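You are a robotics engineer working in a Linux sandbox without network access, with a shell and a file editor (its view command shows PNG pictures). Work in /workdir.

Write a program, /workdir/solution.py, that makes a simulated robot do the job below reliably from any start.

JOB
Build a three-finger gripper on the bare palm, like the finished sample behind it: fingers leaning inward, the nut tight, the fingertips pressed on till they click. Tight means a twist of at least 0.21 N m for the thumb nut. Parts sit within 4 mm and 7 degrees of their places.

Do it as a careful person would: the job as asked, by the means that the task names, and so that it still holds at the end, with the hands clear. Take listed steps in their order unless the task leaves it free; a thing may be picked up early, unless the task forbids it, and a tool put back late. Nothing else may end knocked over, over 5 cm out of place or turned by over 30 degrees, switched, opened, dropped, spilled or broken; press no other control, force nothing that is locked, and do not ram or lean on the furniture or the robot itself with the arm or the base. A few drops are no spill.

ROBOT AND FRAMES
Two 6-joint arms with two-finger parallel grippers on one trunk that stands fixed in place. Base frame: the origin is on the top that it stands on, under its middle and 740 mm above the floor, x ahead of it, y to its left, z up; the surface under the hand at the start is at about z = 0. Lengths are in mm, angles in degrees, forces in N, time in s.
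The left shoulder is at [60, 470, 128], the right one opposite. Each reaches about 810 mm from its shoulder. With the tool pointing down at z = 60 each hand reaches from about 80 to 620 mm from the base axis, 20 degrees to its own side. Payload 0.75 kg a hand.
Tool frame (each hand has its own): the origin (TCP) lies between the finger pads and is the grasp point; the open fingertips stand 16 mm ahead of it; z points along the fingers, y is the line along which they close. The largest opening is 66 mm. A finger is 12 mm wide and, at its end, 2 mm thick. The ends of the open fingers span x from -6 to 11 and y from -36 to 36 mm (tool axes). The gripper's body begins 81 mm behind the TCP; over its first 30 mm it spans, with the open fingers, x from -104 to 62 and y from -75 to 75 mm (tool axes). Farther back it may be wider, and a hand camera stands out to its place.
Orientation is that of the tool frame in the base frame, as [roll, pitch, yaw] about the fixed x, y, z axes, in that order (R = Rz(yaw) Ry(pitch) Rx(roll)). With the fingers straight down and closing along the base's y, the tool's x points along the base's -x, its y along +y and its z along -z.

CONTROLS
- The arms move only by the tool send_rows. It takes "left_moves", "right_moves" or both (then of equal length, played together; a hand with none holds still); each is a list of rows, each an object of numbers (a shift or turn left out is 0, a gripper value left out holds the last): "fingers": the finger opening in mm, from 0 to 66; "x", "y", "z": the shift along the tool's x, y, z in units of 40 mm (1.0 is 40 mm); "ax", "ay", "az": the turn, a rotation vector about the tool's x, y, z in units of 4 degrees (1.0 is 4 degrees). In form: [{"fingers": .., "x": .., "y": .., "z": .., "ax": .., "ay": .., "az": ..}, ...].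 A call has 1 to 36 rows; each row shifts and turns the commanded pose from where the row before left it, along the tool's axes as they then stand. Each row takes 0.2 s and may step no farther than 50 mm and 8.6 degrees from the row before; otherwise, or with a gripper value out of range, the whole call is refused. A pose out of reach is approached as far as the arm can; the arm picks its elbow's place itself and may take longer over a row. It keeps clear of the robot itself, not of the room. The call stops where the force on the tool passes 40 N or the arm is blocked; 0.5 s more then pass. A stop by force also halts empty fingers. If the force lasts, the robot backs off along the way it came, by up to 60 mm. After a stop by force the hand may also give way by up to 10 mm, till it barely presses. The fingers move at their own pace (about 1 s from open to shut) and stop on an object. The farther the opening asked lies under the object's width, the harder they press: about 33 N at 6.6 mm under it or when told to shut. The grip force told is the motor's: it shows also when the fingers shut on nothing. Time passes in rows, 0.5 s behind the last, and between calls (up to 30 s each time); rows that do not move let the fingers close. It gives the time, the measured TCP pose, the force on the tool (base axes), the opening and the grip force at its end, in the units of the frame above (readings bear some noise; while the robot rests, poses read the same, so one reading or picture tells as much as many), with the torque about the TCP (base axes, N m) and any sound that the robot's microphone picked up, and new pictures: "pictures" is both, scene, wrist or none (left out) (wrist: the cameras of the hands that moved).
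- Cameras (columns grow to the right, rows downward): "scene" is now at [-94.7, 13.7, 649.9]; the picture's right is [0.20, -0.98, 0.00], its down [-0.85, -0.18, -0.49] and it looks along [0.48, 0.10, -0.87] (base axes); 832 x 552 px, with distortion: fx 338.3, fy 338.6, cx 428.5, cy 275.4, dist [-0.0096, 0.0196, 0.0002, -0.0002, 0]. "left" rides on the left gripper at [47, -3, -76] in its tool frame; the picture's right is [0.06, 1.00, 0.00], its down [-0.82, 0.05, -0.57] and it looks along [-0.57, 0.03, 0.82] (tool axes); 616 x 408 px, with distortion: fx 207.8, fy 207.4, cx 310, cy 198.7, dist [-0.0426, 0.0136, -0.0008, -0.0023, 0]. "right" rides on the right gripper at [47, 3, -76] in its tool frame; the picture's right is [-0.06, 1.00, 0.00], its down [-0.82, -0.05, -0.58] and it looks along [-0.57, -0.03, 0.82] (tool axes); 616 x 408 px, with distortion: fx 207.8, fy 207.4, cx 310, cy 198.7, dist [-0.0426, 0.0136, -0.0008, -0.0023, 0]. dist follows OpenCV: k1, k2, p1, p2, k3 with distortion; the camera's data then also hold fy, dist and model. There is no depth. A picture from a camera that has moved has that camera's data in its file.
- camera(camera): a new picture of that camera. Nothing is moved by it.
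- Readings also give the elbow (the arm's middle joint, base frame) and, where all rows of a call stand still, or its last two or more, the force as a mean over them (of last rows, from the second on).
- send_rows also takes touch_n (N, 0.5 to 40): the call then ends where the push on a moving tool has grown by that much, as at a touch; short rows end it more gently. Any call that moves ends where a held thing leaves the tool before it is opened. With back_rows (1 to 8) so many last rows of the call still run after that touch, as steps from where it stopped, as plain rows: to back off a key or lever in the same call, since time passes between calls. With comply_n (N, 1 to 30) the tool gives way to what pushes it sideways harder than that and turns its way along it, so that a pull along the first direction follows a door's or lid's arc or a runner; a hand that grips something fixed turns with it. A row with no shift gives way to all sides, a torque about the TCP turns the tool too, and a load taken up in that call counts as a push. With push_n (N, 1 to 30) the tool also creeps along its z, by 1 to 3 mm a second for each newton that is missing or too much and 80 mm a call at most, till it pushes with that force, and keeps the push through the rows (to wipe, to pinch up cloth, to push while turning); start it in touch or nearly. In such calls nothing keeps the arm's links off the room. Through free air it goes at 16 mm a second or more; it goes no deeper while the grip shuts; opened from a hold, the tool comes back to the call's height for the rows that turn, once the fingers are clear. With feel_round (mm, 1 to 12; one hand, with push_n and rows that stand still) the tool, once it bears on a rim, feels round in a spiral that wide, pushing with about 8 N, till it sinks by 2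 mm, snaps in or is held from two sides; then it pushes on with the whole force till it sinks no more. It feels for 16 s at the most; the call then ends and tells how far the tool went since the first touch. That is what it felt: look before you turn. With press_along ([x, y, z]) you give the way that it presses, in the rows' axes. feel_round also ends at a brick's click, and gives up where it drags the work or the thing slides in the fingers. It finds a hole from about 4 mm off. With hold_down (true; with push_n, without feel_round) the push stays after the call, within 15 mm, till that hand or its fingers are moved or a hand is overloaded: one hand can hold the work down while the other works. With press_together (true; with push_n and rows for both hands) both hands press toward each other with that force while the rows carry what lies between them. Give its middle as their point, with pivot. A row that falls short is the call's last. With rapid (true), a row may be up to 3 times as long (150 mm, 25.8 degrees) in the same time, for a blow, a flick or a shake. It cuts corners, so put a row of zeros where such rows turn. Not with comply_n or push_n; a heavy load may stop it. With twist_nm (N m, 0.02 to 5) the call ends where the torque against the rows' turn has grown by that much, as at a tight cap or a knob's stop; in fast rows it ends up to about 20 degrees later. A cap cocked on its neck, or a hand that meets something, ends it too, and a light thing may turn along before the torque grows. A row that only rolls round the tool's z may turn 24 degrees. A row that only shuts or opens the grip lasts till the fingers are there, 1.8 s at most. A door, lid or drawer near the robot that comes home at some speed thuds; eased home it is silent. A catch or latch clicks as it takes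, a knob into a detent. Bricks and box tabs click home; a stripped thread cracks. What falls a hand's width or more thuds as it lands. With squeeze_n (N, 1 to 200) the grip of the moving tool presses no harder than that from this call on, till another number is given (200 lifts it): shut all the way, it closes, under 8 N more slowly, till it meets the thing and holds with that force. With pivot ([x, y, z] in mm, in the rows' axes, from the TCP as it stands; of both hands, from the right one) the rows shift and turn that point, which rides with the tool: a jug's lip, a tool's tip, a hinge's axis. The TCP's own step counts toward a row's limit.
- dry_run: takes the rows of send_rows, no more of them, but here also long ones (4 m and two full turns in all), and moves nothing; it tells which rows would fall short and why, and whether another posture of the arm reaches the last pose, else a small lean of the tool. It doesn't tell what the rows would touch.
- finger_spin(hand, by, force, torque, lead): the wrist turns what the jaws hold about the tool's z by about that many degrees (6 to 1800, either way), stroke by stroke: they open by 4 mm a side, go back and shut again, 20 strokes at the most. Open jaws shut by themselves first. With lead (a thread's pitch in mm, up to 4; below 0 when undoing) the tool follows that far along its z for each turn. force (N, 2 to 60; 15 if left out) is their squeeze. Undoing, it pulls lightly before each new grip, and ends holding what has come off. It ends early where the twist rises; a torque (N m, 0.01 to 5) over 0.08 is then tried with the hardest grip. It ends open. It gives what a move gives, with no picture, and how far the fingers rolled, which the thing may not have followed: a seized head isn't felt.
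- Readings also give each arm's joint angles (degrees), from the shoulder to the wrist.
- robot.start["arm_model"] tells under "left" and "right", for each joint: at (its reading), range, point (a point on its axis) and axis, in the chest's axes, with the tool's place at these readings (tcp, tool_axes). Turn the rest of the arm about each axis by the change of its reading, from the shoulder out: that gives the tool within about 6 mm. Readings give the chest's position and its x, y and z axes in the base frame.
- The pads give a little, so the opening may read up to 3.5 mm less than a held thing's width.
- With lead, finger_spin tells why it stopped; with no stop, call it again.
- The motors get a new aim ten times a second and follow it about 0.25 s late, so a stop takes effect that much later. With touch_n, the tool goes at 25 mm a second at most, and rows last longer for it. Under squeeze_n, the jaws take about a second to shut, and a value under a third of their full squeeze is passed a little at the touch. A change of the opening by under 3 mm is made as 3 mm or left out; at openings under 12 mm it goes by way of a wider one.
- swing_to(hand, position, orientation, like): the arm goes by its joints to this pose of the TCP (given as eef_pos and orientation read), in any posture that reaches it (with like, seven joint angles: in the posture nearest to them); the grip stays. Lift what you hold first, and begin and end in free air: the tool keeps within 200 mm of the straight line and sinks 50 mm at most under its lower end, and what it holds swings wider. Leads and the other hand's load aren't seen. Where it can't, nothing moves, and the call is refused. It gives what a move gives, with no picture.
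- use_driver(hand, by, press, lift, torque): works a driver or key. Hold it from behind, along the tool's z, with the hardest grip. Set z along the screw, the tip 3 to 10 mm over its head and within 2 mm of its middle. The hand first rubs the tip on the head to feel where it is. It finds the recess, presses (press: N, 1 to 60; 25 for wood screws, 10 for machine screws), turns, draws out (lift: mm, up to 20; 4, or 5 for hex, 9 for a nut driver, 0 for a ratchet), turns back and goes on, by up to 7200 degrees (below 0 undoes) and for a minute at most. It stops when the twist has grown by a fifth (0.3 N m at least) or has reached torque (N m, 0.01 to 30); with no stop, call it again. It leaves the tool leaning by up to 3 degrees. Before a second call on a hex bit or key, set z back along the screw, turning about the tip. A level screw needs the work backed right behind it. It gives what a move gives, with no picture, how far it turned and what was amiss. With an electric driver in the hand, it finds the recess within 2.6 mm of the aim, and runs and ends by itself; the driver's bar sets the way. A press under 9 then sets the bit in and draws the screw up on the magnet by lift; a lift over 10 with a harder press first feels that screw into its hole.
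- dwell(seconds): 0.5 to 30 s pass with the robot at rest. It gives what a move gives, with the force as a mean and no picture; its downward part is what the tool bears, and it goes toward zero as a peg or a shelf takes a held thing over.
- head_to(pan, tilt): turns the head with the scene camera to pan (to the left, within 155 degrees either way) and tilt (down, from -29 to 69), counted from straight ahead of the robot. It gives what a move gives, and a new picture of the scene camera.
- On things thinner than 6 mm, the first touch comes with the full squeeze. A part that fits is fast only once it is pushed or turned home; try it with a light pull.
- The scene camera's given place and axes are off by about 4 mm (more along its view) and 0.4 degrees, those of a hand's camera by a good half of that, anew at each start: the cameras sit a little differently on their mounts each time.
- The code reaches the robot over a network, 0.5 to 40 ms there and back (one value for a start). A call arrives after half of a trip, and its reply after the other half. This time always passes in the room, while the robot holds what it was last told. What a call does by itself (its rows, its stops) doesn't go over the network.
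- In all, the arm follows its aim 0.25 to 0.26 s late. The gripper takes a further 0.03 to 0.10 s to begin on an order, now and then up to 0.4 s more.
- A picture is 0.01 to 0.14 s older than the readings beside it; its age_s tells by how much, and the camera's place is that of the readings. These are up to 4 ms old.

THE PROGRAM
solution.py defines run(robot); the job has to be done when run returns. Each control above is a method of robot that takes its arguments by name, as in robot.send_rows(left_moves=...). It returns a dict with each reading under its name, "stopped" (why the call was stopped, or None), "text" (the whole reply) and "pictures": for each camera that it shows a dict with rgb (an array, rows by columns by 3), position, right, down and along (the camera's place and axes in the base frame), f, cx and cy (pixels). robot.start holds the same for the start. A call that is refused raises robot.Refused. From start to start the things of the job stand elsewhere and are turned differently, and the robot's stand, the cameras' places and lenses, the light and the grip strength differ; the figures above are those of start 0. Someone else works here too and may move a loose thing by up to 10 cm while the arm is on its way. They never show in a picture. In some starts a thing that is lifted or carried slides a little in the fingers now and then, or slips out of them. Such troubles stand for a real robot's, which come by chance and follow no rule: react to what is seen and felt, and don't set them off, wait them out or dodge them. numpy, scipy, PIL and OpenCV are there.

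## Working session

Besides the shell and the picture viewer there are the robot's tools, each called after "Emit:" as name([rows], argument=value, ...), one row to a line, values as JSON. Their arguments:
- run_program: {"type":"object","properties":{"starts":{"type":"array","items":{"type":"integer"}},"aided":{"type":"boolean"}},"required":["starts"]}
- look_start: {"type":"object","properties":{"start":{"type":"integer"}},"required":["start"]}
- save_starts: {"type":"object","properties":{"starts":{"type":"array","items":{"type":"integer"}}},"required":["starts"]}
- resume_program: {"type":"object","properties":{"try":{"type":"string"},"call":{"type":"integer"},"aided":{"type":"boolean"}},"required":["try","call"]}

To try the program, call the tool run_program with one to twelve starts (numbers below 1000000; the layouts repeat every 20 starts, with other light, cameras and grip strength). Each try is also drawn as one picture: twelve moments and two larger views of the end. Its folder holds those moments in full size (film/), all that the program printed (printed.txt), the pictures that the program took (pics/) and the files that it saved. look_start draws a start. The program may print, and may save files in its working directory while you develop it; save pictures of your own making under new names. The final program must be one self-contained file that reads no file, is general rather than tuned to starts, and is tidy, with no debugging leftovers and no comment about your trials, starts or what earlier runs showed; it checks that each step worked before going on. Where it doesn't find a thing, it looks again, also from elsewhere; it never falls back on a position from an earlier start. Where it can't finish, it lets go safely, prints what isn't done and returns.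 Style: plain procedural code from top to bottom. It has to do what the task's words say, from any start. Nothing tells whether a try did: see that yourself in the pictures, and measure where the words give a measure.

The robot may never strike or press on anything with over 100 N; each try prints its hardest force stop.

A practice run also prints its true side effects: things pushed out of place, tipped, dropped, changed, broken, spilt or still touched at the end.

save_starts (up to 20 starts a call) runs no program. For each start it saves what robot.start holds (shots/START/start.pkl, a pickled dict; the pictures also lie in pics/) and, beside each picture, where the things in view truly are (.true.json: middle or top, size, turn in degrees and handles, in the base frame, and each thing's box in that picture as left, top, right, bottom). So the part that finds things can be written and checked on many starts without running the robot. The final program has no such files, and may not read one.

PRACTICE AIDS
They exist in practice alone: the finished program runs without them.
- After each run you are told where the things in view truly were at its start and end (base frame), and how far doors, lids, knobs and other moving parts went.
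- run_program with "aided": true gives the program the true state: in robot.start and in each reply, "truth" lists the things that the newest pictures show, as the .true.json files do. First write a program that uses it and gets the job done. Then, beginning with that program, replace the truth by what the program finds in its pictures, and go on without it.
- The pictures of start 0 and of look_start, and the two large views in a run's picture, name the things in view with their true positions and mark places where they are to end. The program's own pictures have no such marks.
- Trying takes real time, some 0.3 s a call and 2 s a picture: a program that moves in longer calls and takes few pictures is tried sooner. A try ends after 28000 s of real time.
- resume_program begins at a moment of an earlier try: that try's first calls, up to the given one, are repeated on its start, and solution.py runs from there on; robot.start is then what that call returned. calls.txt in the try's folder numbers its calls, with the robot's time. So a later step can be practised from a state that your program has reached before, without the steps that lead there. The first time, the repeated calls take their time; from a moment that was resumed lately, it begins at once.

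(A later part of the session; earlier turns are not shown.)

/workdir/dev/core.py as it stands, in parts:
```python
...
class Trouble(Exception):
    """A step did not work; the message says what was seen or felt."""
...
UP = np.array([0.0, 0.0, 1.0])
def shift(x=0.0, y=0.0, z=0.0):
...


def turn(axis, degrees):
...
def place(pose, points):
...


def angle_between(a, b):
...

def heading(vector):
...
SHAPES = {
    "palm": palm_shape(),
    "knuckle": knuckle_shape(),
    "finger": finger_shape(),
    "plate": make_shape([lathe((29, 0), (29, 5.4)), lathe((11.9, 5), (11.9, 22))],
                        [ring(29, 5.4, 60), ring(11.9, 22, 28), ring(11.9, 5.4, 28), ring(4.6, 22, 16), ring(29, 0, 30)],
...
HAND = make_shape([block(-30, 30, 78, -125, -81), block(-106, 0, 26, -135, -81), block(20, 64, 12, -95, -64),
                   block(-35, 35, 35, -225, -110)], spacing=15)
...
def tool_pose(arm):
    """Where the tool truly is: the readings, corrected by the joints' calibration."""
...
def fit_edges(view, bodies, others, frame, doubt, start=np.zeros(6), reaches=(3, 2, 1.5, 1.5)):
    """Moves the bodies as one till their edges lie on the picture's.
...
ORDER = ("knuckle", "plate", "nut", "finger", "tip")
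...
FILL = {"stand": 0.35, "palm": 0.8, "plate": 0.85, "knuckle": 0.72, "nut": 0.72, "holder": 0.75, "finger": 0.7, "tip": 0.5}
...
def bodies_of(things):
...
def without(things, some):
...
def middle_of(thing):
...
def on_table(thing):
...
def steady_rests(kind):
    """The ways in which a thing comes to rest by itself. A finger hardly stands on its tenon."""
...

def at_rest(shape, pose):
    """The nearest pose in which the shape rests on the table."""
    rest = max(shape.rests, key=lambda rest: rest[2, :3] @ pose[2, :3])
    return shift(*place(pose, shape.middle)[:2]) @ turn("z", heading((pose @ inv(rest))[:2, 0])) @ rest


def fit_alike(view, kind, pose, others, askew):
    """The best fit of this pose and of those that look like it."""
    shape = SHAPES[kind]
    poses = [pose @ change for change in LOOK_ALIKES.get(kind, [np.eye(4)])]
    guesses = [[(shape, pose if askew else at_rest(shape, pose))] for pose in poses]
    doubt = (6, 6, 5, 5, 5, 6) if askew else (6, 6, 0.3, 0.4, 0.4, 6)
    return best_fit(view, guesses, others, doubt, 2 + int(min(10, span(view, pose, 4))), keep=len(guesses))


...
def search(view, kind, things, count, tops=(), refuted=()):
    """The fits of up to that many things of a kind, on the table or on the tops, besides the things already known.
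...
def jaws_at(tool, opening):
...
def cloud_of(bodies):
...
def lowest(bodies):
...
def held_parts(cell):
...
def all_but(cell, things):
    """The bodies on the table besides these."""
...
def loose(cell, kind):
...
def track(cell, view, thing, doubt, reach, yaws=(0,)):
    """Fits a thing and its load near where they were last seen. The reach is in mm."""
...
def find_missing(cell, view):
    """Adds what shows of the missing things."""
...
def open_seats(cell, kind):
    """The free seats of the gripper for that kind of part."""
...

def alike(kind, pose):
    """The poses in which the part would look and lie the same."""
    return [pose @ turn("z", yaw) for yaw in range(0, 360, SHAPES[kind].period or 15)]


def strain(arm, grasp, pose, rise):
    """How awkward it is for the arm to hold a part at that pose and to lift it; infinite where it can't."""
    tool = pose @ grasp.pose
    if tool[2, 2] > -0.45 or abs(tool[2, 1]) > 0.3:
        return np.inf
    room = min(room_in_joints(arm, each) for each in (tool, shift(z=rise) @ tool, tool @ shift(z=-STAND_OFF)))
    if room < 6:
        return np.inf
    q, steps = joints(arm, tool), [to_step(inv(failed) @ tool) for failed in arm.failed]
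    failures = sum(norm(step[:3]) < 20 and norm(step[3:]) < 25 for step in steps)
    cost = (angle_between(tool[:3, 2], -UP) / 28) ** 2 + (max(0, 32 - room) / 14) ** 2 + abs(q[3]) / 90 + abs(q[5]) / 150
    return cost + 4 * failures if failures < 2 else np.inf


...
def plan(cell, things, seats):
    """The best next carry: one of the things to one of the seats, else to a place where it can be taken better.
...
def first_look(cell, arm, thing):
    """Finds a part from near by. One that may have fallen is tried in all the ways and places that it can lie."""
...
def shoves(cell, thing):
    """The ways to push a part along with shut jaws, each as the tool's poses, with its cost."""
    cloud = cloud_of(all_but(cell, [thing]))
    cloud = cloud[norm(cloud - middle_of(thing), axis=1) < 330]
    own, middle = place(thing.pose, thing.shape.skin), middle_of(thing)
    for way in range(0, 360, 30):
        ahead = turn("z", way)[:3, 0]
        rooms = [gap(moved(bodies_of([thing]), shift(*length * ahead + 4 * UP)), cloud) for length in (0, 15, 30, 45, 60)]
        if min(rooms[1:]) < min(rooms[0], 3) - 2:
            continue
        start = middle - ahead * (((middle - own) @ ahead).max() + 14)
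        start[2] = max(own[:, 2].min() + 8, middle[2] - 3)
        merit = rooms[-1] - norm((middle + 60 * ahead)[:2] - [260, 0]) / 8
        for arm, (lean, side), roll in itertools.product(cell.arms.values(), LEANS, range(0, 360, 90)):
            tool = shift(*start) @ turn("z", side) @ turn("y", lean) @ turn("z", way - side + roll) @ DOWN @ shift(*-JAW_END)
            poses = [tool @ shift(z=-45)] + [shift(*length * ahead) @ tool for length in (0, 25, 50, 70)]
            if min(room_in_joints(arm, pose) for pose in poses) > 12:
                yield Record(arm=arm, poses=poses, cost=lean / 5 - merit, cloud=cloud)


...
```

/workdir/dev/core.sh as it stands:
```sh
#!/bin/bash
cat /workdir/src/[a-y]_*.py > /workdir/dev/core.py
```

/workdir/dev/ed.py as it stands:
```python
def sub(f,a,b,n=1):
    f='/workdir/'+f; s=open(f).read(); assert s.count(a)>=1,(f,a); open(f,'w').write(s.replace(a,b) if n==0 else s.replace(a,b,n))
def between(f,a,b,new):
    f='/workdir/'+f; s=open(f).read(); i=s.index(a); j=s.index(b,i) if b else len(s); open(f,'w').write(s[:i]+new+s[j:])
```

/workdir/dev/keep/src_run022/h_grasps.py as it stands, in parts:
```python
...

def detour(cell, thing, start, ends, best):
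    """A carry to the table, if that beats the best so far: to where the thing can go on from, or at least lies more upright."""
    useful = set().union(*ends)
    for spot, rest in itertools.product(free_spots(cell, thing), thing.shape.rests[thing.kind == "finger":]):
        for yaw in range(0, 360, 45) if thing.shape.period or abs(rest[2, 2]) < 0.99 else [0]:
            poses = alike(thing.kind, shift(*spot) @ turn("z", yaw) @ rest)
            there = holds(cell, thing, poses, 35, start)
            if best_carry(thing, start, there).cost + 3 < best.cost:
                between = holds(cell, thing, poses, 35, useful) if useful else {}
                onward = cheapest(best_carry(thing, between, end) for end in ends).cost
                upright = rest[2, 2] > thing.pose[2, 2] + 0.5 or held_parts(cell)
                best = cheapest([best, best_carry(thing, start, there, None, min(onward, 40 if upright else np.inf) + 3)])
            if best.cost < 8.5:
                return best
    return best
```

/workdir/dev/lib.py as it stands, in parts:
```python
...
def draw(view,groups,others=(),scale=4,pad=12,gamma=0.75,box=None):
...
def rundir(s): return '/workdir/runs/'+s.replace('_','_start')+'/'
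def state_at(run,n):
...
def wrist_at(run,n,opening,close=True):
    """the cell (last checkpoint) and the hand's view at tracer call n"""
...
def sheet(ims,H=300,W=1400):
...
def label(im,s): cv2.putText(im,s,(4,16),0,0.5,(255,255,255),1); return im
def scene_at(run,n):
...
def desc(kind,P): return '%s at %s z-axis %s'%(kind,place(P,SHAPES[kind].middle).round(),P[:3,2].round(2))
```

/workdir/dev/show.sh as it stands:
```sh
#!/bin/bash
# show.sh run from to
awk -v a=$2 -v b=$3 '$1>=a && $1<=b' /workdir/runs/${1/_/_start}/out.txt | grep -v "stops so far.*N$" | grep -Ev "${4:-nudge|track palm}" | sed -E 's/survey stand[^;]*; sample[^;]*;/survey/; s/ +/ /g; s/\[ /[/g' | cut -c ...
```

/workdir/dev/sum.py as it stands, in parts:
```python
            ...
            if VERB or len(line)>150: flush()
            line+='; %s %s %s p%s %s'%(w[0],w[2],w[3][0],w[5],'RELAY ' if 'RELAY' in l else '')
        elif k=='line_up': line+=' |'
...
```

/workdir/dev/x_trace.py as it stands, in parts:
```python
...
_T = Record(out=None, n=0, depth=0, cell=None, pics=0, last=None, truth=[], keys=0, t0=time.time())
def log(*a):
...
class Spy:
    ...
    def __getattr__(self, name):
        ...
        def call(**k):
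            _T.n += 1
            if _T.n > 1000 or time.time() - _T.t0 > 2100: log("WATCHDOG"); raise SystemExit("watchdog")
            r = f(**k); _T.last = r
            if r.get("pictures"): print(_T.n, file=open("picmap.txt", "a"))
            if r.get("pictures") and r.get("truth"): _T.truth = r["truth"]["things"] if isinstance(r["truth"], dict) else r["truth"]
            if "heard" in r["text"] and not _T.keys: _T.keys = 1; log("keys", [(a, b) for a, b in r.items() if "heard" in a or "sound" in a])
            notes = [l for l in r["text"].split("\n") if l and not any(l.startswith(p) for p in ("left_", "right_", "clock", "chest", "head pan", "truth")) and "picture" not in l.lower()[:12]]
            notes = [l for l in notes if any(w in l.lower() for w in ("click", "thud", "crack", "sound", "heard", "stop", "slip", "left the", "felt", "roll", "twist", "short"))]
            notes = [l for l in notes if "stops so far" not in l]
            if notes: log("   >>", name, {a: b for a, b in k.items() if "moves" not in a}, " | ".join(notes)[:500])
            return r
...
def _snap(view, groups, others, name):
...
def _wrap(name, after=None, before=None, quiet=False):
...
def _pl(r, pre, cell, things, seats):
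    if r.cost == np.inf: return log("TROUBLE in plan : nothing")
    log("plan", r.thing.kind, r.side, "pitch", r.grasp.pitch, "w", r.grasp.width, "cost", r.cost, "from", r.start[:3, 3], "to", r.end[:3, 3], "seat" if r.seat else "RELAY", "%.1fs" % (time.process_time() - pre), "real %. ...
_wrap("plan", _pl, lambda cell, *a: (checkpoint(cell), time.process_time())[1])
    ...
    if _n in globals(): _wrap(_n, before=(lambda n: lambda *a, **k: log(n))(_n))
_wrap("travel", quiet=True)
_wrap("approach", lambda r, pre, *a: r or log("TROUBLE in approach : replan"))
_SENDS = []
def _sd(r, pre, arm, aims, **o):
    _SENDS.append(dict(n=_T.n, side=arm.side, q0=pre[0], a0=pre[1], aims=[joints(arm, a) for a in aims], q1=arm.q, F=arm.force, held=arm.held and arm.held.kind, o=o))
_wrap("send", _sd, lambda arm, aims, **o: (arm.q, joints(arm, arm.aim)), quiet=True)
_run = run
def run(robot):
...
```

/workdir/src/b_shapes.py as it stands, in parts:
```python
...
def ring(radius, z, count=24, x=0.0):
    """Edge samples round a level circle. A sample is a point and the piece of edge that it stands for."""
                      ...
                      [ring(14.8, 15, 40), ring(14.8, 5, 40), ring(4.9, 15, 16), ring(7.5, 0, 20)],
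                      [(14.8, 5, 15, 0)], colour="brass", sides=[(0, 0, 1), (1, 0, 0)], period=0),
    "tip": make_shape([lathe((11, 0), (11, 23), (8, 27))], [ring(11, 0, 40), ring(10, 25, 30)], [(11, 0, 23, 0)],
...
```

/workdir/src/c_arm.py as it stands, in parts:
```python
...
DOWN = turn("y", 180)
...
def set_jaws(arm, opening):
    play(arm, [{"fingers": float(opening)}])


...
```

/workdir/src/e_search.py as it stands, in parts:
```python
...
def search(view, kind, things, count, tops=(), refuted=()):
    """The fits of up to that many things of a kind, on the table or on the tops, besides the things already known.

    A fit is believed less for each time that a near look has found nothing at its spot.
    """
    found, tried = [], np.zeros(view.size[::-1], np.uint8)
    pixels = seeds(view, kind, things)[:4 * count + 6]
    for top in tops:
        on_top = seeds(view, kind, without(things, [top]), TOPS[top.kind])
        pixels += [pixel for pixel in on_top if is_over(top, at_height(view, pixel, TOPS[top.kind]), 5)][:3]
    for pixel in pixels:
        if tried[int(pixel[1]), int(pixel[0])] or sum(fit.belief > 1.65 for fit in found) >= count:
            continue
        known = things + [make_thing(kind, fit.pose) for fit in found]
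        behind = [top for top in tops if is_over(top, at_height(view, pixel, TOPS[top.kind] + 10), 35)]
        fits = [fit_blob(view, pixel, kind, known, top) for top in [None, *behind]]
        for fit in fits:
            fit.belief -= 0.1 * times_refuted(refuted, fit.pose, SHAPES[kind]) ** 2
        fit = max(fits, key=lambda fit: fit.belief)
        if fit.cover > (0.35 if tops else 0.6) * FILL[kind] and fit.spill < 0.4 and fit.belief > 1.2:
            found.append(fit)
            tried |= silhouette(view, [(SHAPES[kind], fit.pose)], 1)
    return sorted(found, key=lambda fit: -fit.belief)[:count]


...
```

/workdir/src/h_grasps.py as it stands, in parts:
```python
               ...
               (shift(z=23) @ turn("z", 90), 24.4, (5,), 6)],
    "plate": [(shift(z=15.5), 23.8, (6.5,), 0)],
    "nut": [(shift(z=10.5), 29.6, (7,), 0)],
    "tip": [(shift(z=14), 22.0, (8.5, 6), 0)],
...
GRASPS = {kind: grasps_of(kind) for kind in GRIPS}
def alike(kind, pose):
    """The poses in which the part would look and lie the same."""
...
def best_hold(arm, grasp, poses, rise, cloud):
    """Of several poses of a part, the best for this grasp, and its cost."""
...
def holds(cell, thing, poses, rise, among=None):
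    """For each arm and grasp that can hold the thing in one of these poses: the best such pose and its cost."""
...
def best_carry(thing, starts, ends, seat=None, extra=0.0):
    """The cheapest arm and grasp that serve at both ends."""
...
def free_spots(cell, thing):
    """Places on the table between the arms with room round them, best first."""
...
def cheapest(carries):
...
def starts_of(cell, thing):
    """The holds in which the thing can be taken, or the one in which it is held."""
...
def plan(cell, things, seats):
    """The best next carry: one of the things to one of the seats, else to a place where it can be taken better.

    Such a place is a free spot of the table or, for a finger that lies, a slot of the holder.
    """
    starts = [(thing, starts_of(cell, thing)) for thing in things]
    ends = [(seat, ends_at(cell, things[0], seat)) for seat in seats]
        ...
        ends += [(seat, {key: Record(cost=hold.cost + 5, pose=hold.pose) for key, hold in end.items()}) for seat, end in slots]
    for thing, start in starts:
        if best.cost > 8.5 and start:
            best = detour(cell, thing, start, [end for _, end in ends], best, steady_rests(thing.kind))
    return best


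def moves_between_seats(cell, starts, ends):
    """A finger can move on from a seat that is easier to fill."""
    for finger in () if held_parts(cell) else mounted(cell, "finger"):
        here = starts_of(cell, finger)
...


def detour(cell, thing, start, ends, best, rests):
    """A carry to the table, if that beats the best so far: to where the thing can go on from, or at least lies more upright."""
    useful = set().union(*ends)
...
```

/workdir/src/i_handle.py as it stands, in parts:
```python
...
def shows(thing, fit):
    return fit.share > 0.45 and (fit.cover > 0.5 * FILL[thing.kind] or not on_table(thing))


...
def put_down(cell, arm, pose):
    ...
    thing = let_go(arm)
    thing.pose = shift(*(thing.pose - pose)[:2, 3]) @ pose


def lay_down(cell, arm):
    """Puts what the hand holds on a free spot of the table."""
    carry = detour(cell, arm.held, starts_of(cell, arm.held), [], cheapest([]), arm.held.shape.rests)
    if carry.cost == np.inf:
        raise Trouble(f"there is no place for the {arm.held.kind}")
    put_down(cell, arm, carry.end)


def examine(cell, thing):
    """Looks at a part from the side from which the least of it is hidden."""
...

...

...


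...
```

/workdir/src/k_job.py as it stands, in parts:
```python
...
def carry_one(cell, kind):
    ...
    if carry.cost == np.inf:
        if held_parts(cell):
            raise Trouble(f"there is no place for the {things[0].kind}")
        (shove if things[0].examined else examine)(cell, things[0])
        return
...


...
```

View /tmp/m.png

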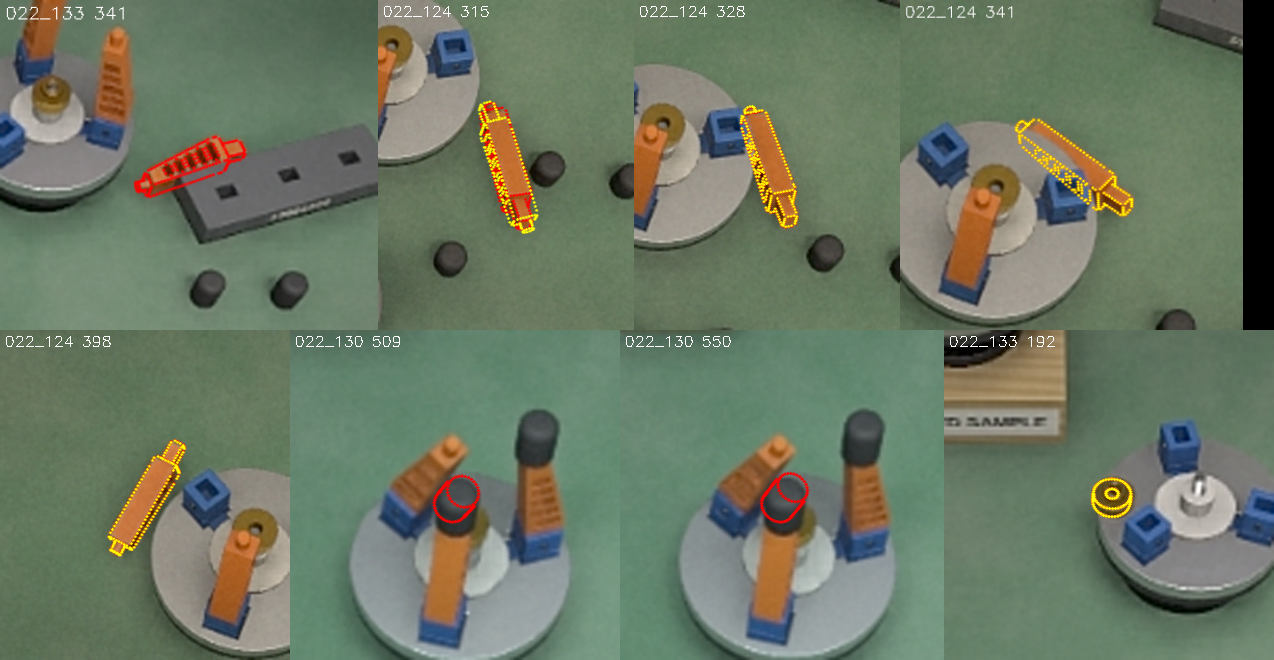

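```bash
cd /workdir; cat > /tmp/e1.py <<'EOF'
from ed import *
H='src/i_handle.py'
sub(H,'''        merit = rooms[-1] - norm((middle + 60 * ahead)[:2] - [260, 0]) / 8
''','''        end = (middle + 60 * ahead)[:2]
        merit = (norm(cloud[:, :2] - end, axis=1) - cloud[:, 2] / 4).min(initial=60) - max(0, norm(end - [280, 0]) - 200) / 4
''')
EOF
PYTHONPATH=dev python3 /tmp/e1.py; dev/core.sh; cd dev; export OMP_NUM_THREADS=1 OPENBLAS_NUM_THREADS=1; ./show.sh 022_133 186 246 "nudge|survey|track palm" 120 | grep track; cat > t1.py <<'EOF'
from lib import *
import core
ims=[]
_fb=core.fit_blob
def fb(view,pixel,kind,things,top=None):
    f=_fb(view,pixel,kind,things,top); print('    blob',top and top.kind,'cover %.2f spill %.2f share %.2f amt %.0f belief %.2f'%(f.cover,f.spill,f.share,f.amount,f.belief),desc(kind,f.pose)); return f
core.fit_blob=fb
for run,n,kind in (('022_133',192,'nut'),('022_133',208,'nut'),):
    cell,v=scene_at(run,n); old=[t for t in loose(cell,kind) if not t.on]
    cell.things=without(cell.things,loose(cell,kind))
    find_missing(cell,v)
    ims.append(label(draw(v,[[(t.shape,t.pose)] for t in [t for t in loose(cell,kind) if not t.on]],all_but(cell,loose(cell,kind)),scale=330,pad=50),'%s %d'%(run,n)))
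for run,n,op,kind in (('022_133',195,66,'nut'),('022_133',211,66,'nut'),('022_133',164,50,'nut'),('022_133',167,50,'nut'),('022_133',241,50,'nut')):
    cell,arm,v=wrist_at(run,n,op); core.wrist_view=lambda arm:v
    t=min(loose(cell,kind),key=lambda t:norm(middle_of(t)-place(tool_pose(arm),(0,0,55)))); t0=time.time(); b=desc(kind,t.pose)
    try: first_look(cell,arm,t)
    except Trouble as e: print(e)
    f=track(cell,v,t,(.1,)*6,0)
    print(run,n,b,'->',desc(kind,t.pose),'share %.2f cover %.2f'%(f.share,f.cover),'%.1fs'%(time.time()-t0))
    ims.append(label(draw(v,[[(t.shape,t.pose)]],scale=330,pad=40),'%s %d'%(run,n)))
sheet(ims,330)
EOF
python3 t1.py
```

```text
195 track nut share 0.22 amt 3 cover 0.58 [-20.34 -16.47 0. 0.02 -0.01 0. ]
195 track nut share 0.62 amt 50 cover 0.86 [-0.04 0.08 -0.01 -0.03 -0.04 -0.04]
211 track nut share 0.57 amt 44 cover 0.83 [-0.03 -0.76 -0. 0.03 -0.06 -20. ]
211 track nut share 0.57 amt 44 cover 0.82 [-0.03 0.01 -0.01 0.01 -0.01 0. ]
224 track nut share 0.59 amt 45 cover 0.81 [2.67 -1.29 -0.02 0.13 0.22 -0. ]
224 track nut share 0.77 amt 63 cover 0.86 [0.02 -0.02 -0.05 0.06 0.05 -0. ]
239 track nut share 0.61 amt 47 cover 0.81 [2.88 -1.72 0. -0.22 0. -0.01]
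239 track nut share 0.58 amt 45 cover 0.81 [0. -0.02 0. -0.04 -0. 0. ]
241 track nut share 0.43 amt 34 cover 0.79 [0.06 -0.12 0.03 0.03 0.04 -0. ]
    blob None cover 0.86 spill 0.00 share 0.90 amt 5 belief 1.90 nut at [409. -49.   7.] z-axis [-0.  0.  1.]
    blob palm cover 0.73 spill 0.00 share 0.82 amt 23 belief 1.67 nut at [364. -48.  63.] z-axis [-0.28  0.25  0.93]
    blob None cover 0.59 spill 0.00 share 0.93 amt 17 belief 1.75 nut at [350. -38.   7.] z-axis [-0.  0.  1.]
    blob palm cover 0.54 spill 0.00 share 0.78 amt 21 belief 0.00 nut at [308. -35.  62.] z-axis [ 0.45 -0.18  0.87]
    blob None cover 0.83 spill 0.48 share 0.00 amt 0 belief 0.00 nut at [369. -70.   8.] z-axis [0. 0. 1.]
    blob palm cover 0.82 spill 0.00 share 0.74 amt 61 belief 1.59 nut at [365. -49.  62.] z-axis [ 0.03 -0.04  1.  ]
022_133 195 nut at [365. -48.  63.] z-axis [ 0.12 -0.1   0.99] -> nut at [365. -49.  62.] z-axis [ 0.01 -0.04  1.  ] share 0.76 cover 0.86 1.9s
    blob None cover 0.82 spill 0.00 share 0.57 amt 44 belief 1.57 nut at [353. -38.   7.] z-axis [ 0.  0. -1.]
022_133 211 nut at [353. -39.   7.] z-axis [ 0.  0. -1.] -> nut at [354. -39.   8.] z-axis [-0. -0. -1.] share 0.62 cover 0.85 0.7s
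022_133 164 nut at [368. 190.   7.] z-axis [-0. -0.  1.] -> nut at [368. 189.   7.] z-axis [0. 0. 1.] share 0.63 cover 0.79 0.2s
    blob None cover 0.88 spill 0.00 share 0.72 amt 62 belief 1.72 nut at [368. 122.   8.] z-axis [ 0. -0.  1.]
022_133 167 nut at [368. 190.   7.] z-axis [-0. -0.  1.] -> nut at [368. 122.   8.] z-axis [ 0. -0.  1.] share 0.73 cover 0.88 0.7s
    blob None cover 0.83 spill 0.00 share 0.60 amt 50 belief 1.60 nut at [311. -10.   7.] z-axis [-0. -0. -1.]
    blob palm cover 0.23 spill 0.00 share 0.22 amt 19 belief 0.00 nut at [328. -20.  65.] z-axis [-0.32  0.21  0.92]
022_133 241 nut at [307.  -7.   7.] z-axis [-0.  0.  1.] -> nut at [311. -10.   7.] z-axis [-0. -0. -1.] share 0.60 cover 0.82 3.1s
```

View /tmp/m.png

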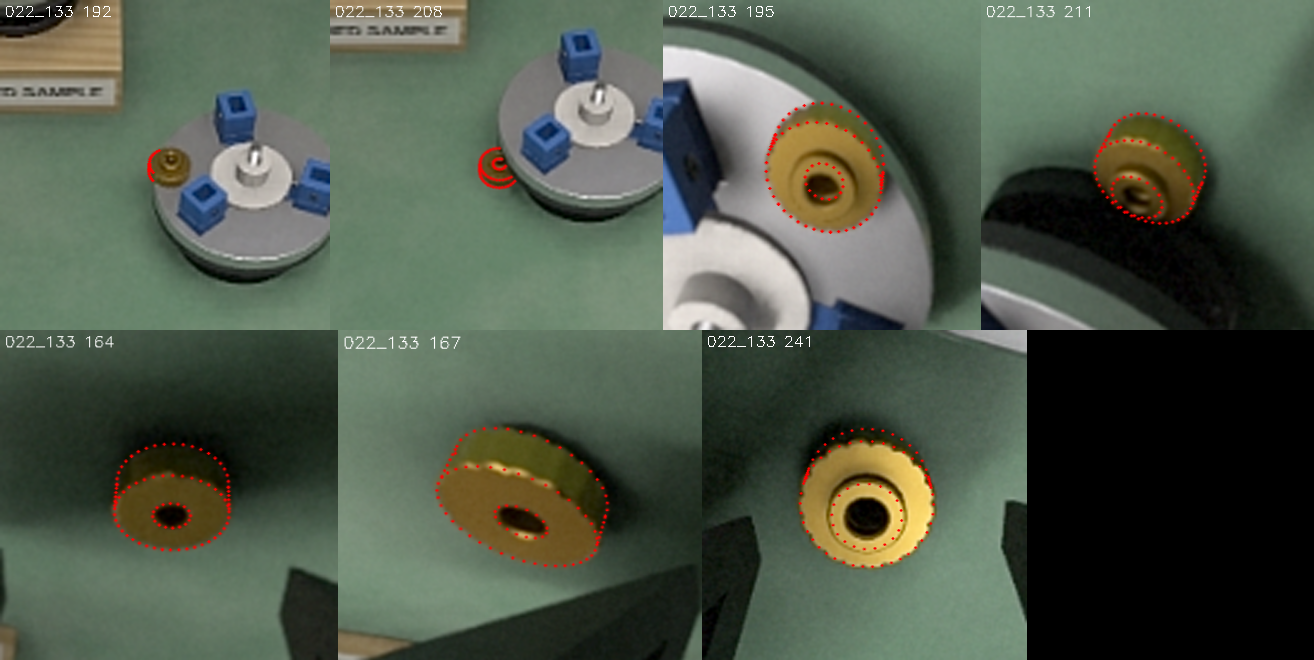

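```bash
cd /workdir; cat > /tmp/e1.py <<'EOF'
from ed import *
B='src/b_shapes.py'
sub(B,'''                      [(14.8, 5, 15, 0)], colour="brass", sides=[(0, 0, 1), (1, 0, 0)], period=0),''',
'''                      [(14.8, 5, 15, 0), (7.5, 0, 5, 0)], [(-UP, ring(7.5, 5, 20)), (-UP, ring(4.3, 0, 16))],
                      colour="brass", sides=[(0, 0, 1), (1, 0, 0)], period=0),''')
E='src/e_search.py'
sub(E,'''        fit = max(fits, key=lambda fit: fit.belief)
        if fit.cover >''','''        fit = max(fits, key=lambda fit: fit.belief + 0.4 * fit.amount / (1 + max(other.amount for other in fits)))
        if fit.cover >''')
sub('src/h_grasps.py','''"nut": [(shift(z=10.5), 29.6, (7,), 0)],''','''"nut": [(shift(z=10.5), 29.6, (7,), 0), (shift(z=8.5), 29.6, (3,), 3)],''')
EOF
PYTHONPATH=dev python3 /tmp/e1.py; dev/core.sh; cd dev; export OMP_NUM_THREADS=1 OPENBLAS_NUM_THREADS=1; python3 t1.py | grep -v "belief 0.00"; cat t_plan.py
```

```text
    blob None cover 0.86 spill 0.00 share 0.90 amt 5 belief 1.90 nut at [409. -49.   7.] z-axis [-0.  0.  1.]
    blob palm cover 0.78 spill 0.00 share 0.88 amt 33 belief 1.73 nut at [367. -48.  66.] z-axis [-0.11  0.02 -0.99]
    blob None cover 0.66 spill 0.00 share 0.76 amt 20 belief 1.68 nut at [342. -37.  15.] z-axis [ 0.97 -0.26  0.  ]
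    blob palm cover 0.82 spill 0.00 share 0.70 amt 79 belief 1.55 nut at [365. -49.  66.] z-axis [ 0.   -0.01 -1.  ]
022_133 195 nut at [365. -48.  63.] z-axis [ 0.12 -0.1   0.99] -> nut at [365. -49.  66.] z-axis [ 0.   -0.01 -1.  ] share 0.69 cover 0.85 0.9s
    blob None cover 0.83 spill 0.00 share 0.59 amt 59 belief 1.59 nut at [354. -39.   7.] z-axis [ 0. -0. -1.]
022_133 211 nut at [353. -39.   7.] z-axis [ 0.  0. -1.] -> nut at [354. -39.   7.] z-axis [ 0. -0. -1.] share 0.59 cover 0.84 0.4s
022_133 164 nut at [368. 190.   7.] z-axis [-0. -0.  1.] -> nut at [368. 189.   7.] z-axis [0. 0. 1.] share 0.63 cover 0.79 0.1s
    blob None cover 0.88 spill 0.00 share 0.72 amt 62 belief 1.72 nut at [368. 122.   8.] z-axis [ 0. -0.  1.]
022_133 167 nut at [368. 190.   7.] z-axis [-0. -0.  1.] -> nut at [368. 122.   8.] z-axis [ 0. -0.  1.] share 0.73 cover 0.88 0.4s
    blob None cover 0.82 spill 0.00 share 0.55 amt 62 belief 1.55 nut at [311. -10.   8.] z-axis [-0.  0. -1.]
022_133 241 nut at [307.  -7.   7.] z-axis [-0.  0.  1.] -> nut at [311. -10.   8.] z-axis [-0.  0. -1.] share 0.56 cover 0.82 1.4s
from lib import *
def offline_cell(s):
    st=pickle.load(open(f'../shots/{s}/start.pkl','rb'));robot=Record(start=st)
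    cell=Record(robot=robot,arms={x:make_arm(robot,x) for x in('left','right')},scene_error=np.eye(4))
    for a in cell.arms.values(): a.q=joints(a,shift(300,a.shoulder[1],280)@DOWN)
    cell.things=[make_thing('mast',np.eye(4))]+[make_thing('base',shift(60,y,0)) for y in (470,-470)]
    v=view_of(f'../shots/{s}/pics/000_scene.png')
    for f in search(v,'stand',cell.things,1): t=make_thing('stand',f.pose); cell.things+=[t,make_thing('sample',t.pose,t)]
    for t in json.load(open(f'../shots/{s}/pics/000_scene.true.json'))['things']:
        if t['name'] in KIND:
            k,p=true_pose(t)
            if t['tilt']>45: p=search(v,'finger',cell.things+[make_thing('finger',true_pose(x)[1]) for x in json.load(open(f'../shots/{s}/pics/000_scene.true.json'))['things'] if x['name']=='gripper finger' and x['tilt']<45],1)[0].pose
            cell.things.append(make_thing(k,p))
    for f in of_kind(cell,'finger'):
        if f.pose[2,2]>.9: f.on=of_kind(cell,'holder')[0]
        else: f.pose=shift(*(np.array([318,-156])-place(f.pose,(-3.5,0,49))[:2]))@f.pose
    cell.palm=of_kind(cell,'palm')[0]
    return cell
if __name__=='__main__':
  print({k:len(g) for k,g in GRASPS.items()})
  for s in map(int,sys.argv[1:]):
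    cell=offline_cell(s);out=[];t0=time.time()
    for kind in('knuckle','plate','nut','finger','tip'):
        n=0
        while open_seats(cell,kind) and loose(cell,kind) and n<8:
            n+=1
            try:c=plan(cell,[t for t in loose(cell,kind) if kind=='finger' and not t.on] or loose(cell,kind),open_seats(cell,kind))
            except Trouble as e: out.append('!!'+str(e));break
            hop=any(c.thing is f for f in mounted(cell,kind))
            c.thing.pose=c.end;c.thing.on=c.seat.host if c.seat else None
            out.append('%s%s%d%s:%.0f'%(kind[0],c.side[0].upper(),c.grasp.pitch,('^' if hop else '') if c.seat else '~',c.cost))
    print(s,'%.0fs'%(time.time()-t0),' '.join(out),flush=True)
```

View /tmp/m.png

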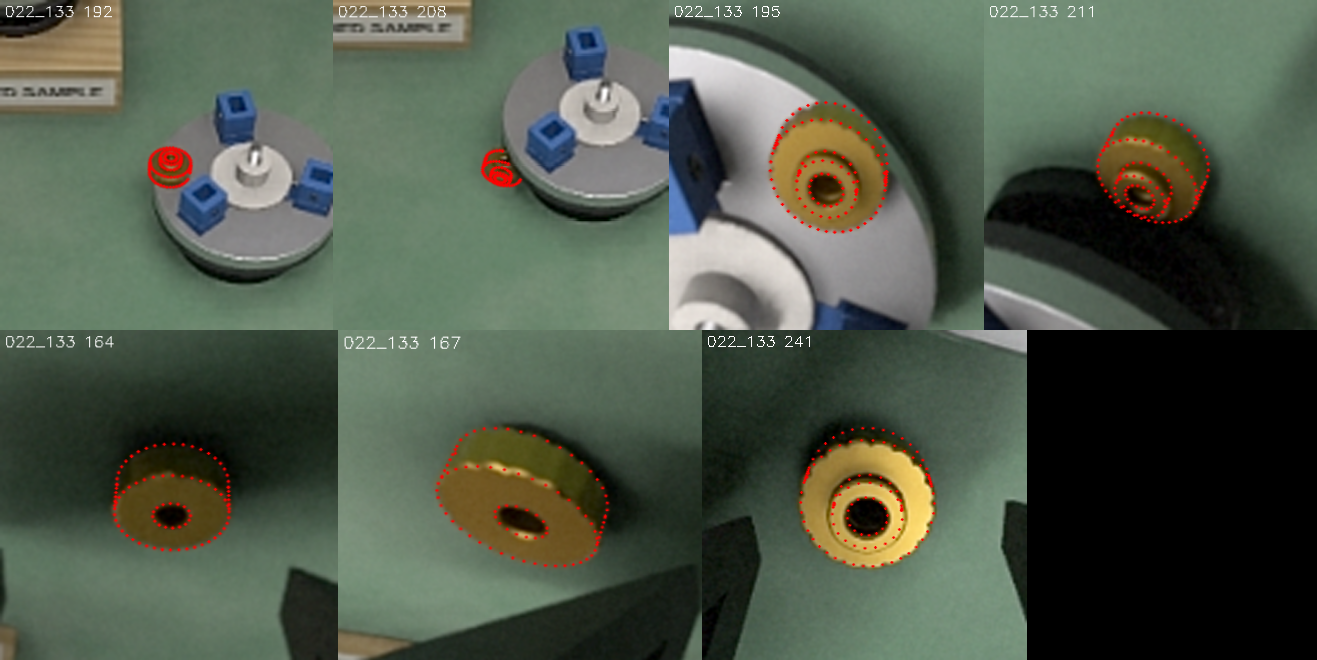

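```bash
cd /workdir; cat > /tmp/e1.py <<'EOF'
from ed import *
sub('src/i_handle.py','''    return fit.share > 0.45 and (fit.cover > 0.5 * FILL[thing.kind] or not on_table(thing))
''','''    return fit.share + 0.4 * min(1, fit.cover / FILL[thing.kind]) > 0.78
''')
sub('src/b_shapes.py','ring(4.3, 0, 16)','ring(4.1, 0, 16)')
EOF
PYTHONPATH=dev python3 /tmp/e1.py; dev/core.sh; cd dev; export OMP_NUM_THREADS=1 OPENBLAS_NUM_THREADS=1; cat > t_rests.py <<'EOF'
from lib import *
import re
rng=np.random.default_rng(int(sys.argv[2]) if len(sys.argv)>2 else 0)
run=sys.argv[1]
for kind in sys.argv[3:] or ORDER:
    n=[int(l.split()[0]) for l in open(rundir(run)+'out.txt') if ' plan '+kind in l][-1]
    for i,rest in enumerate(steady_rests(kind)):
        cell=state_at(run,n); t=loose(cell,kind)[0]; t.on=None
        cloud=cloud_of(all_but(cell,[t]))[:,:2]
        while True:
            p=np.array([rng.uniform(130,430),rng.uniform(-280,280)])
            if norm(cloud-p,axis=1).min()>t.shape.radius+15: break
        t.pose=shift(*p)@turn('z',rng.uniform(0,360))@rest; out=[]; t0=time.time()
        for k in range(5):
            c=plan(cell,[t],open_seats(cell,kind))
            if c.cost==np.inf: out.append('NONE'); break
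            out.append('%s p%d w%.0f c%.0f -> %s'%(c.side[0],c.grasp.pitch,c.grasp.width,c.cost,(c.seat.host.kind if c.seat else 'tilt%.0f'%angle_between(c.end[:3,2],UP))))
            if c.seat: break
            t.pose=c.end
        print(kind,i,'tilt%.0f'%angle_between(rest[:3,2],UP),p.round(),' | '.join(out),'%.0fs'%(time.time()-t0),flush=True)
EOF
timeout 560 python3 t_rests.py 020_120 0
```

```text
knuckle 0 tilt0 [ 142. -271.] r p0 w24 c1 -> palm 0s
knuckle 1 tilt90 [404.  60.] r p-60 w24 c12 -> palm 2s
knuckle 2 tilt90 [293. 244.] l p60 w24 c16 -> tilt0 | r p0 w24 c1 -> palm 3s
knuckle 3 tilt90 [131. 200.] l p-45 w24 c16 -> tilt0 | r p0 w24 c2 -> palm 4s
knuckle 4 tilt121 [389.  23.] NONE 3s
knuckle 5 tilt180 [ 257. -264.] NONE 1s
plate 0 tilt0 [331.  82.] l p15 w24 c1 -> palm 1s
plate 1 tilt180 [245. 278.] NONE 0s
plate 2 tilt136 [336.  84.] NONE 0s
nut 0 tilt0 [ 247. -204.] r p0 w30 c1 -> palm 2s
nut 1 tilt180 [276. 218.] NONE 2s
nut 2 tilt90 [237.  40.] l p90 w30 c14 -> tilt90 | l p45 w30 c10 -> palm 25s
finger 0 tilt90 [247. 219.] l p-45 w24 c18 -> knuckle 6s
finger 1 tilt90 [380. 161.] r p0 w18 c23 -> knuckle 6s
finger 2 tilt105 [265. 166.] l p-105 w18 c31 -> tilt105 | r p-60 w18 c23 -> holder 8s
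finger 3 tilt85 [413. -76.] r p90 w18 c20 -> tilt85 | l p30 w18 c12 -> knuckle 8s
tip 0 tilt0 [319. 239.] l p30 w22 c5 -> finger 2s
tip 1 tilt90 [416.  -0.] l p75 w22 c21 -> tilt90 | l p45 w22 c11 -> finger 24s
tip 2 tilt180 [316. 277.] NONE 5s
```

```bash
cd /workdir; cat > /tmp/e1.py <<'EOF'
from ed import *
P='src/h_grasps.py'
sub(P,'''"plate": [(shift(z=15.5), 23.8, (6.5,), 0)],''','''"plate": [(shift(z=15.5), 23.8, (6.5,), 0), (shift(z=2.7), 58.0, (6,), 6)],''')
between(P,'''    for thing, start in starts:
        if best.cost > 8.5 and start:''','def moves_between_seats','''    for thing, start in starts:
        if best.cost > 8.5 and start:
            best = detour(cell, thing, start, [end for _, end in ends], best)
    if best.cost == np.inf:
        best = cheapest(carry for thing, start in starts for carry in tumbles(cell, thing, start, thing.pose[2, 2] + 0.4))
    return best


''')
between(P,'def detour(','','''def detour(cell, thing, start, ends, best):
    """A carry to a place on the table from which the thing can go on, if that beats the best so far."""
    useful = set().union(*ends)
    for spot, rest in itertools.product(free_spots(cell, thing), steady_rests(thing.kind)):
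        for yaw in range(0, 360, 45) if thing.shape.period or abs(rest[2, 2]) < 0.99 else [0]:
            poses = alike(thing.kind, shift(*spot) @ turn("z", yaw) @ rest)
            there = holds(cell, thing, poses, 35, start)
            if useful and best_carry(thing, start, there).cost + 3 < best.cost:
                between = holds(cell, thing, poses, 35, useful)
                onward = cheapest(best_carry(thing, between, end) for end in ends).cost
                best = cheapest([best, best_carry(thing, start, there, None, onward + 3)])
            if best.cost < 8.5:
                return best
    return best


def tumbles(cell, thing, start, upright):
    """Carries that end just over the table, steady or not, with the thing's z pointing up by at least that much."""
    cloud, spots = cloud_of(all_but(cell, [thing])), free_spots(cell, thing)[:2]
    for (side, number), lean in itertools.product(start, range(-60, 61, 15)):
        grasp, tool = GRASPS[thing.kind][number], turn("y", lean) @ DOWN
        pose = tool @ inv(grasp.pose)
        foot = lowest([(thing.shape, pose)])
        lift = max(-foot, 6 - lowest([(HAND, tool), *jaws_at(tool, grasp.width)]))
        if pose[2, 2] >= upright and lift + foot < 40:
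            poses = [shift(*spot, lift) @ turn("z", yaw) @ pose for spot in spots for yaw in range(0, 360, 45)]
            end = best_hold(cell.arms[side], grasp, poses, 35, cloud)
            yield best_carry(thing, start, {(side, number): end}, None, 40 * (1 - pose[2, 2]) + (lift + foot) / 3)
''')
H='src/i_handle.py'
between(H,'def lay_down','def examine','''def lay_down(cell, arm):
    """Puts what the hand holds on a free spot of the table."""
    carry = cheapest(tumbles(cell, arm.held, starts_of(cell, arm.held), -1))
    if carry.cost == np.inf:
        raise Trouble(f"there is no place for the {arm.held.kind}")
    put_down(cell, arm, carry.end)


''')
sub(H,'''    thing.pose = shift(*(thing.pose - pose)[:2, 3]) @ pose
''','''    thing.pose, thing.examined = at_rest(thing.shape, shift(*(thing.pose - pose)[:2, 3]) @ pose), False
''')
sub('src/c_arm.py','[{"fingers": float(opening)}]','[{"fingers": float(min(opening, 66))}]')
K='src/k_job.py'
sub(K,'''        if held_parts(cell):
            raise Trouble(f"there is no place for the {things[0].kind}")
''','''        if held_parts(cell):
            raise Trouble(f"the {things[0].kind} can't go on as it is held")
''')
EOF
PYTHONPATH=dev python3 /tmp/e1.py; dev/core.sh; cd dev; export OMP_NUM_THREADS=1 OPENBLAS_NUM_THREADS=1; sed -i "s/            t.pose=c.end/            out[-1]+=' drop%.0f'%lowest([(t.shape,c.end)]); t.pose=at_rest(t.shape,c.end)/" t_rests.py; timeout 560 python3 t_rests.py 020_120 0 knuckle plate nut tip;  timeout 300 python3 t_rests.py 020_125 1 knuckle plate
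```

```text
knuckle 0 tilt0 [ 142. -271.] r p0 w24 c1 -> palm 1s
knuckle 1 tilt90 [404.  60.] r p-60 w24 c12 -> palm 5s
knuckle 2 tilt90 [293. 244.] l p60 w24 c16 -> tilt0 drop0 | r p0 w24 c1 -> palm 4s
knuckle 3 tilt90 [131. 200.] l p-45 w24 c16 -> tilt0 drop0 | r p0 w24 c2 -> palm 5s
knuckle 4 tilt121 [389.  23.] l p75 w24 c19 -> tilt30 drop-0 | r p0 w24 c1 -> palm 6s
knuckle 5 tilt180 [ 257. -264.] r p-150 w24 c67 -> tilt120 drop0 | l p-45 w24 c16 -> tilt0 drop0 | r p0 w24 c2 -> palm 8s
plate 0 tilt0 [331.  82.] l p15 w24 c1 -> palm 3s
plate 1 tilt180 [245. 278.] l p135 w58 c48 -> tilt75 drop0 | r p0 w24 c0 -> palm 8s
plate 2 tilt136 [336.  84.] l p105 w58 c35 -> tilt60 drop0 | r p0 w24 c0 -> palm 9s
nut 0 tilt0 [ 247. -204.] r p0 w30 c1 -> palm 2s
nut 1 tilt180 [276. 218.] l p165 w30 c67 -> tilt105 drop4 | l p165 w30 c67 -> tilt105 drop4 | l p165 w30 c67 -> tilt105 drop4 | l p165 w30 c67 -> tilt105 drop4 | l p165 w30 c67 -> tilt105 drop4 20s
nut 2 tilt90 [237.  40.] l p90 w30 c14 -> tilt90 drop0 | r p0 w30 c2 -> palm 9s
tip 0 tilt0 [247. 219.] l p30 w22 c5 -> finger 1s
tip 1 tilt90 [ 317. -233.] r p45 w22 c11 -> finger 11s
tip 2 tilt180 [ 366. -146.] r p135 w22 c62 -> tilt105 drop3 | l p135 w22 c54 -> tilt90 drop9 | r p0 w22 c2 -> finger 22s
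knuckle 0 tilt0 [284. 252.] l p0 w24 c4 -> tilt0 drop0 | r p0 w24 c1 -> palm 1s
knuckle 1 tilt90 [257. 184.] l p-45 w24 c18 -> tilt0 drop0 | r p0 w24 c1 -> palm 4s
knuckle 2 tilt90 [ 295. -265.] r p90 w24 c22 -> tilt90 drop0 | r p45 w24 c15 -> tilt0 drop0 | r p0 w24 c1 -> palm 5s
knuckle 3 tilt90 [ 266. -205.] r p-60 w24 c17 -> tilt0 drop0 | r p0 w24 c1 -> palm 4s
knuckle 4 tilt121 [276. 269.] l p90 w24 c17 -> tilt30 drop0 | r p0 w24 c1 -> palm 5s
knuckle 5 tilt180 [ 213. -190.] r p150 w24 c57 -> tilt90 drop0 | l p75 w24 c16 -> tilt30 drop-0 | r p0 w24 c1 -> palm 10s
plate 0 tilt0 [ 285. -215.] r p0 w24 c0 -> palm 3s
plate 1 tilt180 [363.  63.] l p120 w58 c48 -> tilt75 drop-0 | r p0 w24 c0 -> palm 8s
plate 2 tilt136 [142.  16.] l p105 w58 c32 -> tilt45 drop0 | r p0 w24 c0 -> palm 11s
```

```bash
cd /workdir; cat > /tmp/e1.py <<'EOF'
from ed import *
E='src/e_search.py'
between(E,'def at_rest','def fit_alike','''def alike(kind, pose):
    """The poses in which the thing would look and lie the same."""
    return [pose @ turn("z", yaw) for yaw in range(0, 360, SHAPES[kind].period or 15)]


def at_rest(kind, pose):
    """The nearest pose in which the thing rests on the table."""
    shape = SHAPES[kind]
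    pose, rest = max(itertools.product(alike(kind, pose), shape.rests), key=lambda pair: pair[0][2, :3] @ pair[1][2, :3])
    return shift(*place(pose, shape.middle)[:2]) @ turn("z", heading((pose @ inv(rest))[:2, 0])) @ rest


''')
sub(E,'at_rest(shape, pose))]','at_rest(kind, pose))]')
between('src/h_grasps.py','def alike','def strain','')
sub('src/i_handle.py','at_rest(thing.shape,','at_rest(thing.kind,')
sub('dev/x_trace.py','_T.n > 1000 or time.time() - _T.t0 > 2100','_T.n > 1250 or time.time() - _T.t0 > 2500')
sub('dev/t_rests.py','at_rest(t.shape,','at_rest(t.kind,')
sub('dev/x_trace.py','''"seat" if r.seat else "RELAY",''','''"seat" if r.seat else "RELAY", "tilt %.0f>%.0f" % (angle_between(r.start[:3, 2], UP), angle_between(r.end[:3, 2], UP)),''')
sub('dev/x_trace.py','''_wrap("travel", quiet=True)''','''_wrap("travel", quiet=True)
def _fl(r, pre, cell, arm, thing):
    v = _T.view; f = fit_edges(v, bodies_of([thing]), all_but(cell, [thing]), thing.pose, [1e-3] * 6, reaches=(1.5,))
    log("first", thing.kind, "share %.2f" % f.share, middle_of(thing).round(), "tilt %.0f" % angle_between(thing.pose[:3, 2], UP))
    if not thing.on and thing.pose[2, 2] < 0.95 or pre[2, 2] < 0.95: _snap(v, [bodies_of([thing])], all_but(cell, [thing]), "first")
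_wrap("first_look", _fl, lambda cell, arm, thing: thing.pose, quiet=True)
_wrap("wrist_view", lambda r, pre, *a, **k: setattr(_T, "view", r), quiet=True)''')
sub('dev/sum.py',"""'RELAY ' if 'RELAY' in l else '')""","""('RELAY ' if 'RELAY' in l else '')+(l.split('tilt ')[1].split()[0]+' ' if 'tilt' in l and 'tilt 0>0' not in l and not re.search(r'tilt \\d>\\d ',l) else ''))""")
EOF
PYTHONPATH=dev python3 /tmp/e1.py; dev/core.sh; dev/mk.sh dev/x_trace.py dev/x_drop.py; cd dev; export OMP_NUM_THREADS=1 OPENBLAS_NUM_THREADS=1;  timeout 560 python3 t_rests.py 020_120 0 nut tip; cat t_scene.py | head -30; python3 -m pyflakes core.py 2>/dev/null | head
```

```text
2096 solution.py
nut 0 tilt0 [ 142. -271.] r p0 w30 c1 -> palm 2s
nut 1 tilt180 [404.  60.] l p165 w30 c67 -> tilt105 drop4 | r p60 w30 c12 -> palm 18s
nut 2 tilt90 [293. 244.] l p45 w30 c11 -> palm 12s
tip 0 tilt0 [131. 200.] l p30 w22 c5 -> finger 1s
tip 1 tilt90 [ 349. -182.] r p45 w22 c11 -> finger 11s
tip 2 tilt180 [ 257. -264.] r p135 w22 c62 -> tilt105 drop3 | l p45 w22 c11 -> finger 25s
from lib import *
def fixed(): return [make_thing('mast',np.eye(4))]+[make_thing('base',shift(60,y,0)) for y in (470,-470)]
def test(f,tr,verbose=False):
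    v=view_of(f);things=fixed();t0=time.time();out=[]
    truth=[true_pose(t)+(t['tilt'],) for t in tr if t['name'] in KIND]
    for k,n in WANTED.items():
        new=[]
        if k=='finger':
            for h in [t for t in things if t.kind=='holder']: new+=fingers_in(v,h,things)
        if len(new)<n: new+=[make_thing(k,f.pose) for f in search(v,k,things+new,n-len(new))]
        things+=new
        if k=='stand' and new: things.append(make_thing('sample',new[0].pose))
        s=''
        for t in new:
            c=[(norm((p[:3,3]-t.pose[:3,3])[:2]),p) for kk,p,_ in truth if kk==k]
            e=''
            if c:
                d,p=min(c,key=lambda x:x[0]);per=t.shape.period
                y=(heading(t.pose[:2,0])-heading(p[:2,0])+per/2)%per-per/2 if per else 0
                bad=d>20 or abs(y)>12 or t.pose[2,2]<.99
                e='%s%.0f/%.0f/%.0f'%('!!' if bad else '',d,y,angle_between(t.pose[:3,2],UP))
            if verbose or '!!' in e: s+=' %s'%e
        if len(new)<n: s+=' MISSING %d'%(n-len(new))
        if s: out.append(k+s)
    print(f,'%.1fs'%(time.time()-t0),' | '.join(out),flush=True)
    return v,things
if __name__=='__main__':
    for s in sys.argv[1:]:
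        if s.isdigit(): v,things=test(f'../shots/{s}/pics/000_scene.png',json.load(open(f'../shots/{s}/pics/000_scene.true.json'))['things'])
        else: v,things=test(s,json.load(open(f'../shots/{int(s.split("start")[1].split("/")[0])%20}/pics/000_scene.true.json'))['things'])
```

```bash
cd /workdir/dev; export OMP_NUM_THREADS=1 OPENBLAS_NUM_THREADS=1; python3 - <<'EOF' > /tmp/list.txt
import glob
by={}
for d in sorted(glob.glob('runs/02[0-2]_*')+glob.glob('runs/01[6-9]_*')):
    fs=[f for f in sorted(glob.glob(d+'/pics/*scene.png')) if '000_' not in f]
    if fs and int(fs[0].split('/')[-1][:3])<12: by[int(d.split('start')[1])]=fs[0]
print(' '.join(f for n,f in sorted(by.items())))
EOF
timeout 550 python3 t_scene.py $(cat /tmp/list.txt) | sed 's#runs/##; s#/pics/.*png##'
```

```text
016_start0 2.4s 
016_start2 2.3s 
016_start6 3.1s finger !!56/0/90
016_start14 2.5s 
016_start17 2.9s 
017_start101 2.7s 
017_start103 2.7s 
017_start104 2.9s 
017_start105 2.5s 
020_start107 2.9s 
017_start108 2.6s 
017_start109 2.7s 
017_start110 2.9s nut !!18/0/90
017_start111 2.8s 
017_start112 2.3s 
017_start113 3.2s 
017_start115 2.6s 
019_start116 2.3s 
019_start118 2.5s 
019_start119 2.3s 
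020_start120 2.2s 
022_start121 2.3s 
020_start122 2.4s 
021_start123 2.5s 
022_start124 2.9s 
020_start125 2.5s 
020_start126 3.0s finger !!59/1/90
022_start127 2.4s 
022_start128 2.8s 
021_start129 2.6s 
022_start130 3.0s 
022_start131 2.2s 
022_start132 2.3s 
022_start133 2.5s 
020_start134 2.3s 
```

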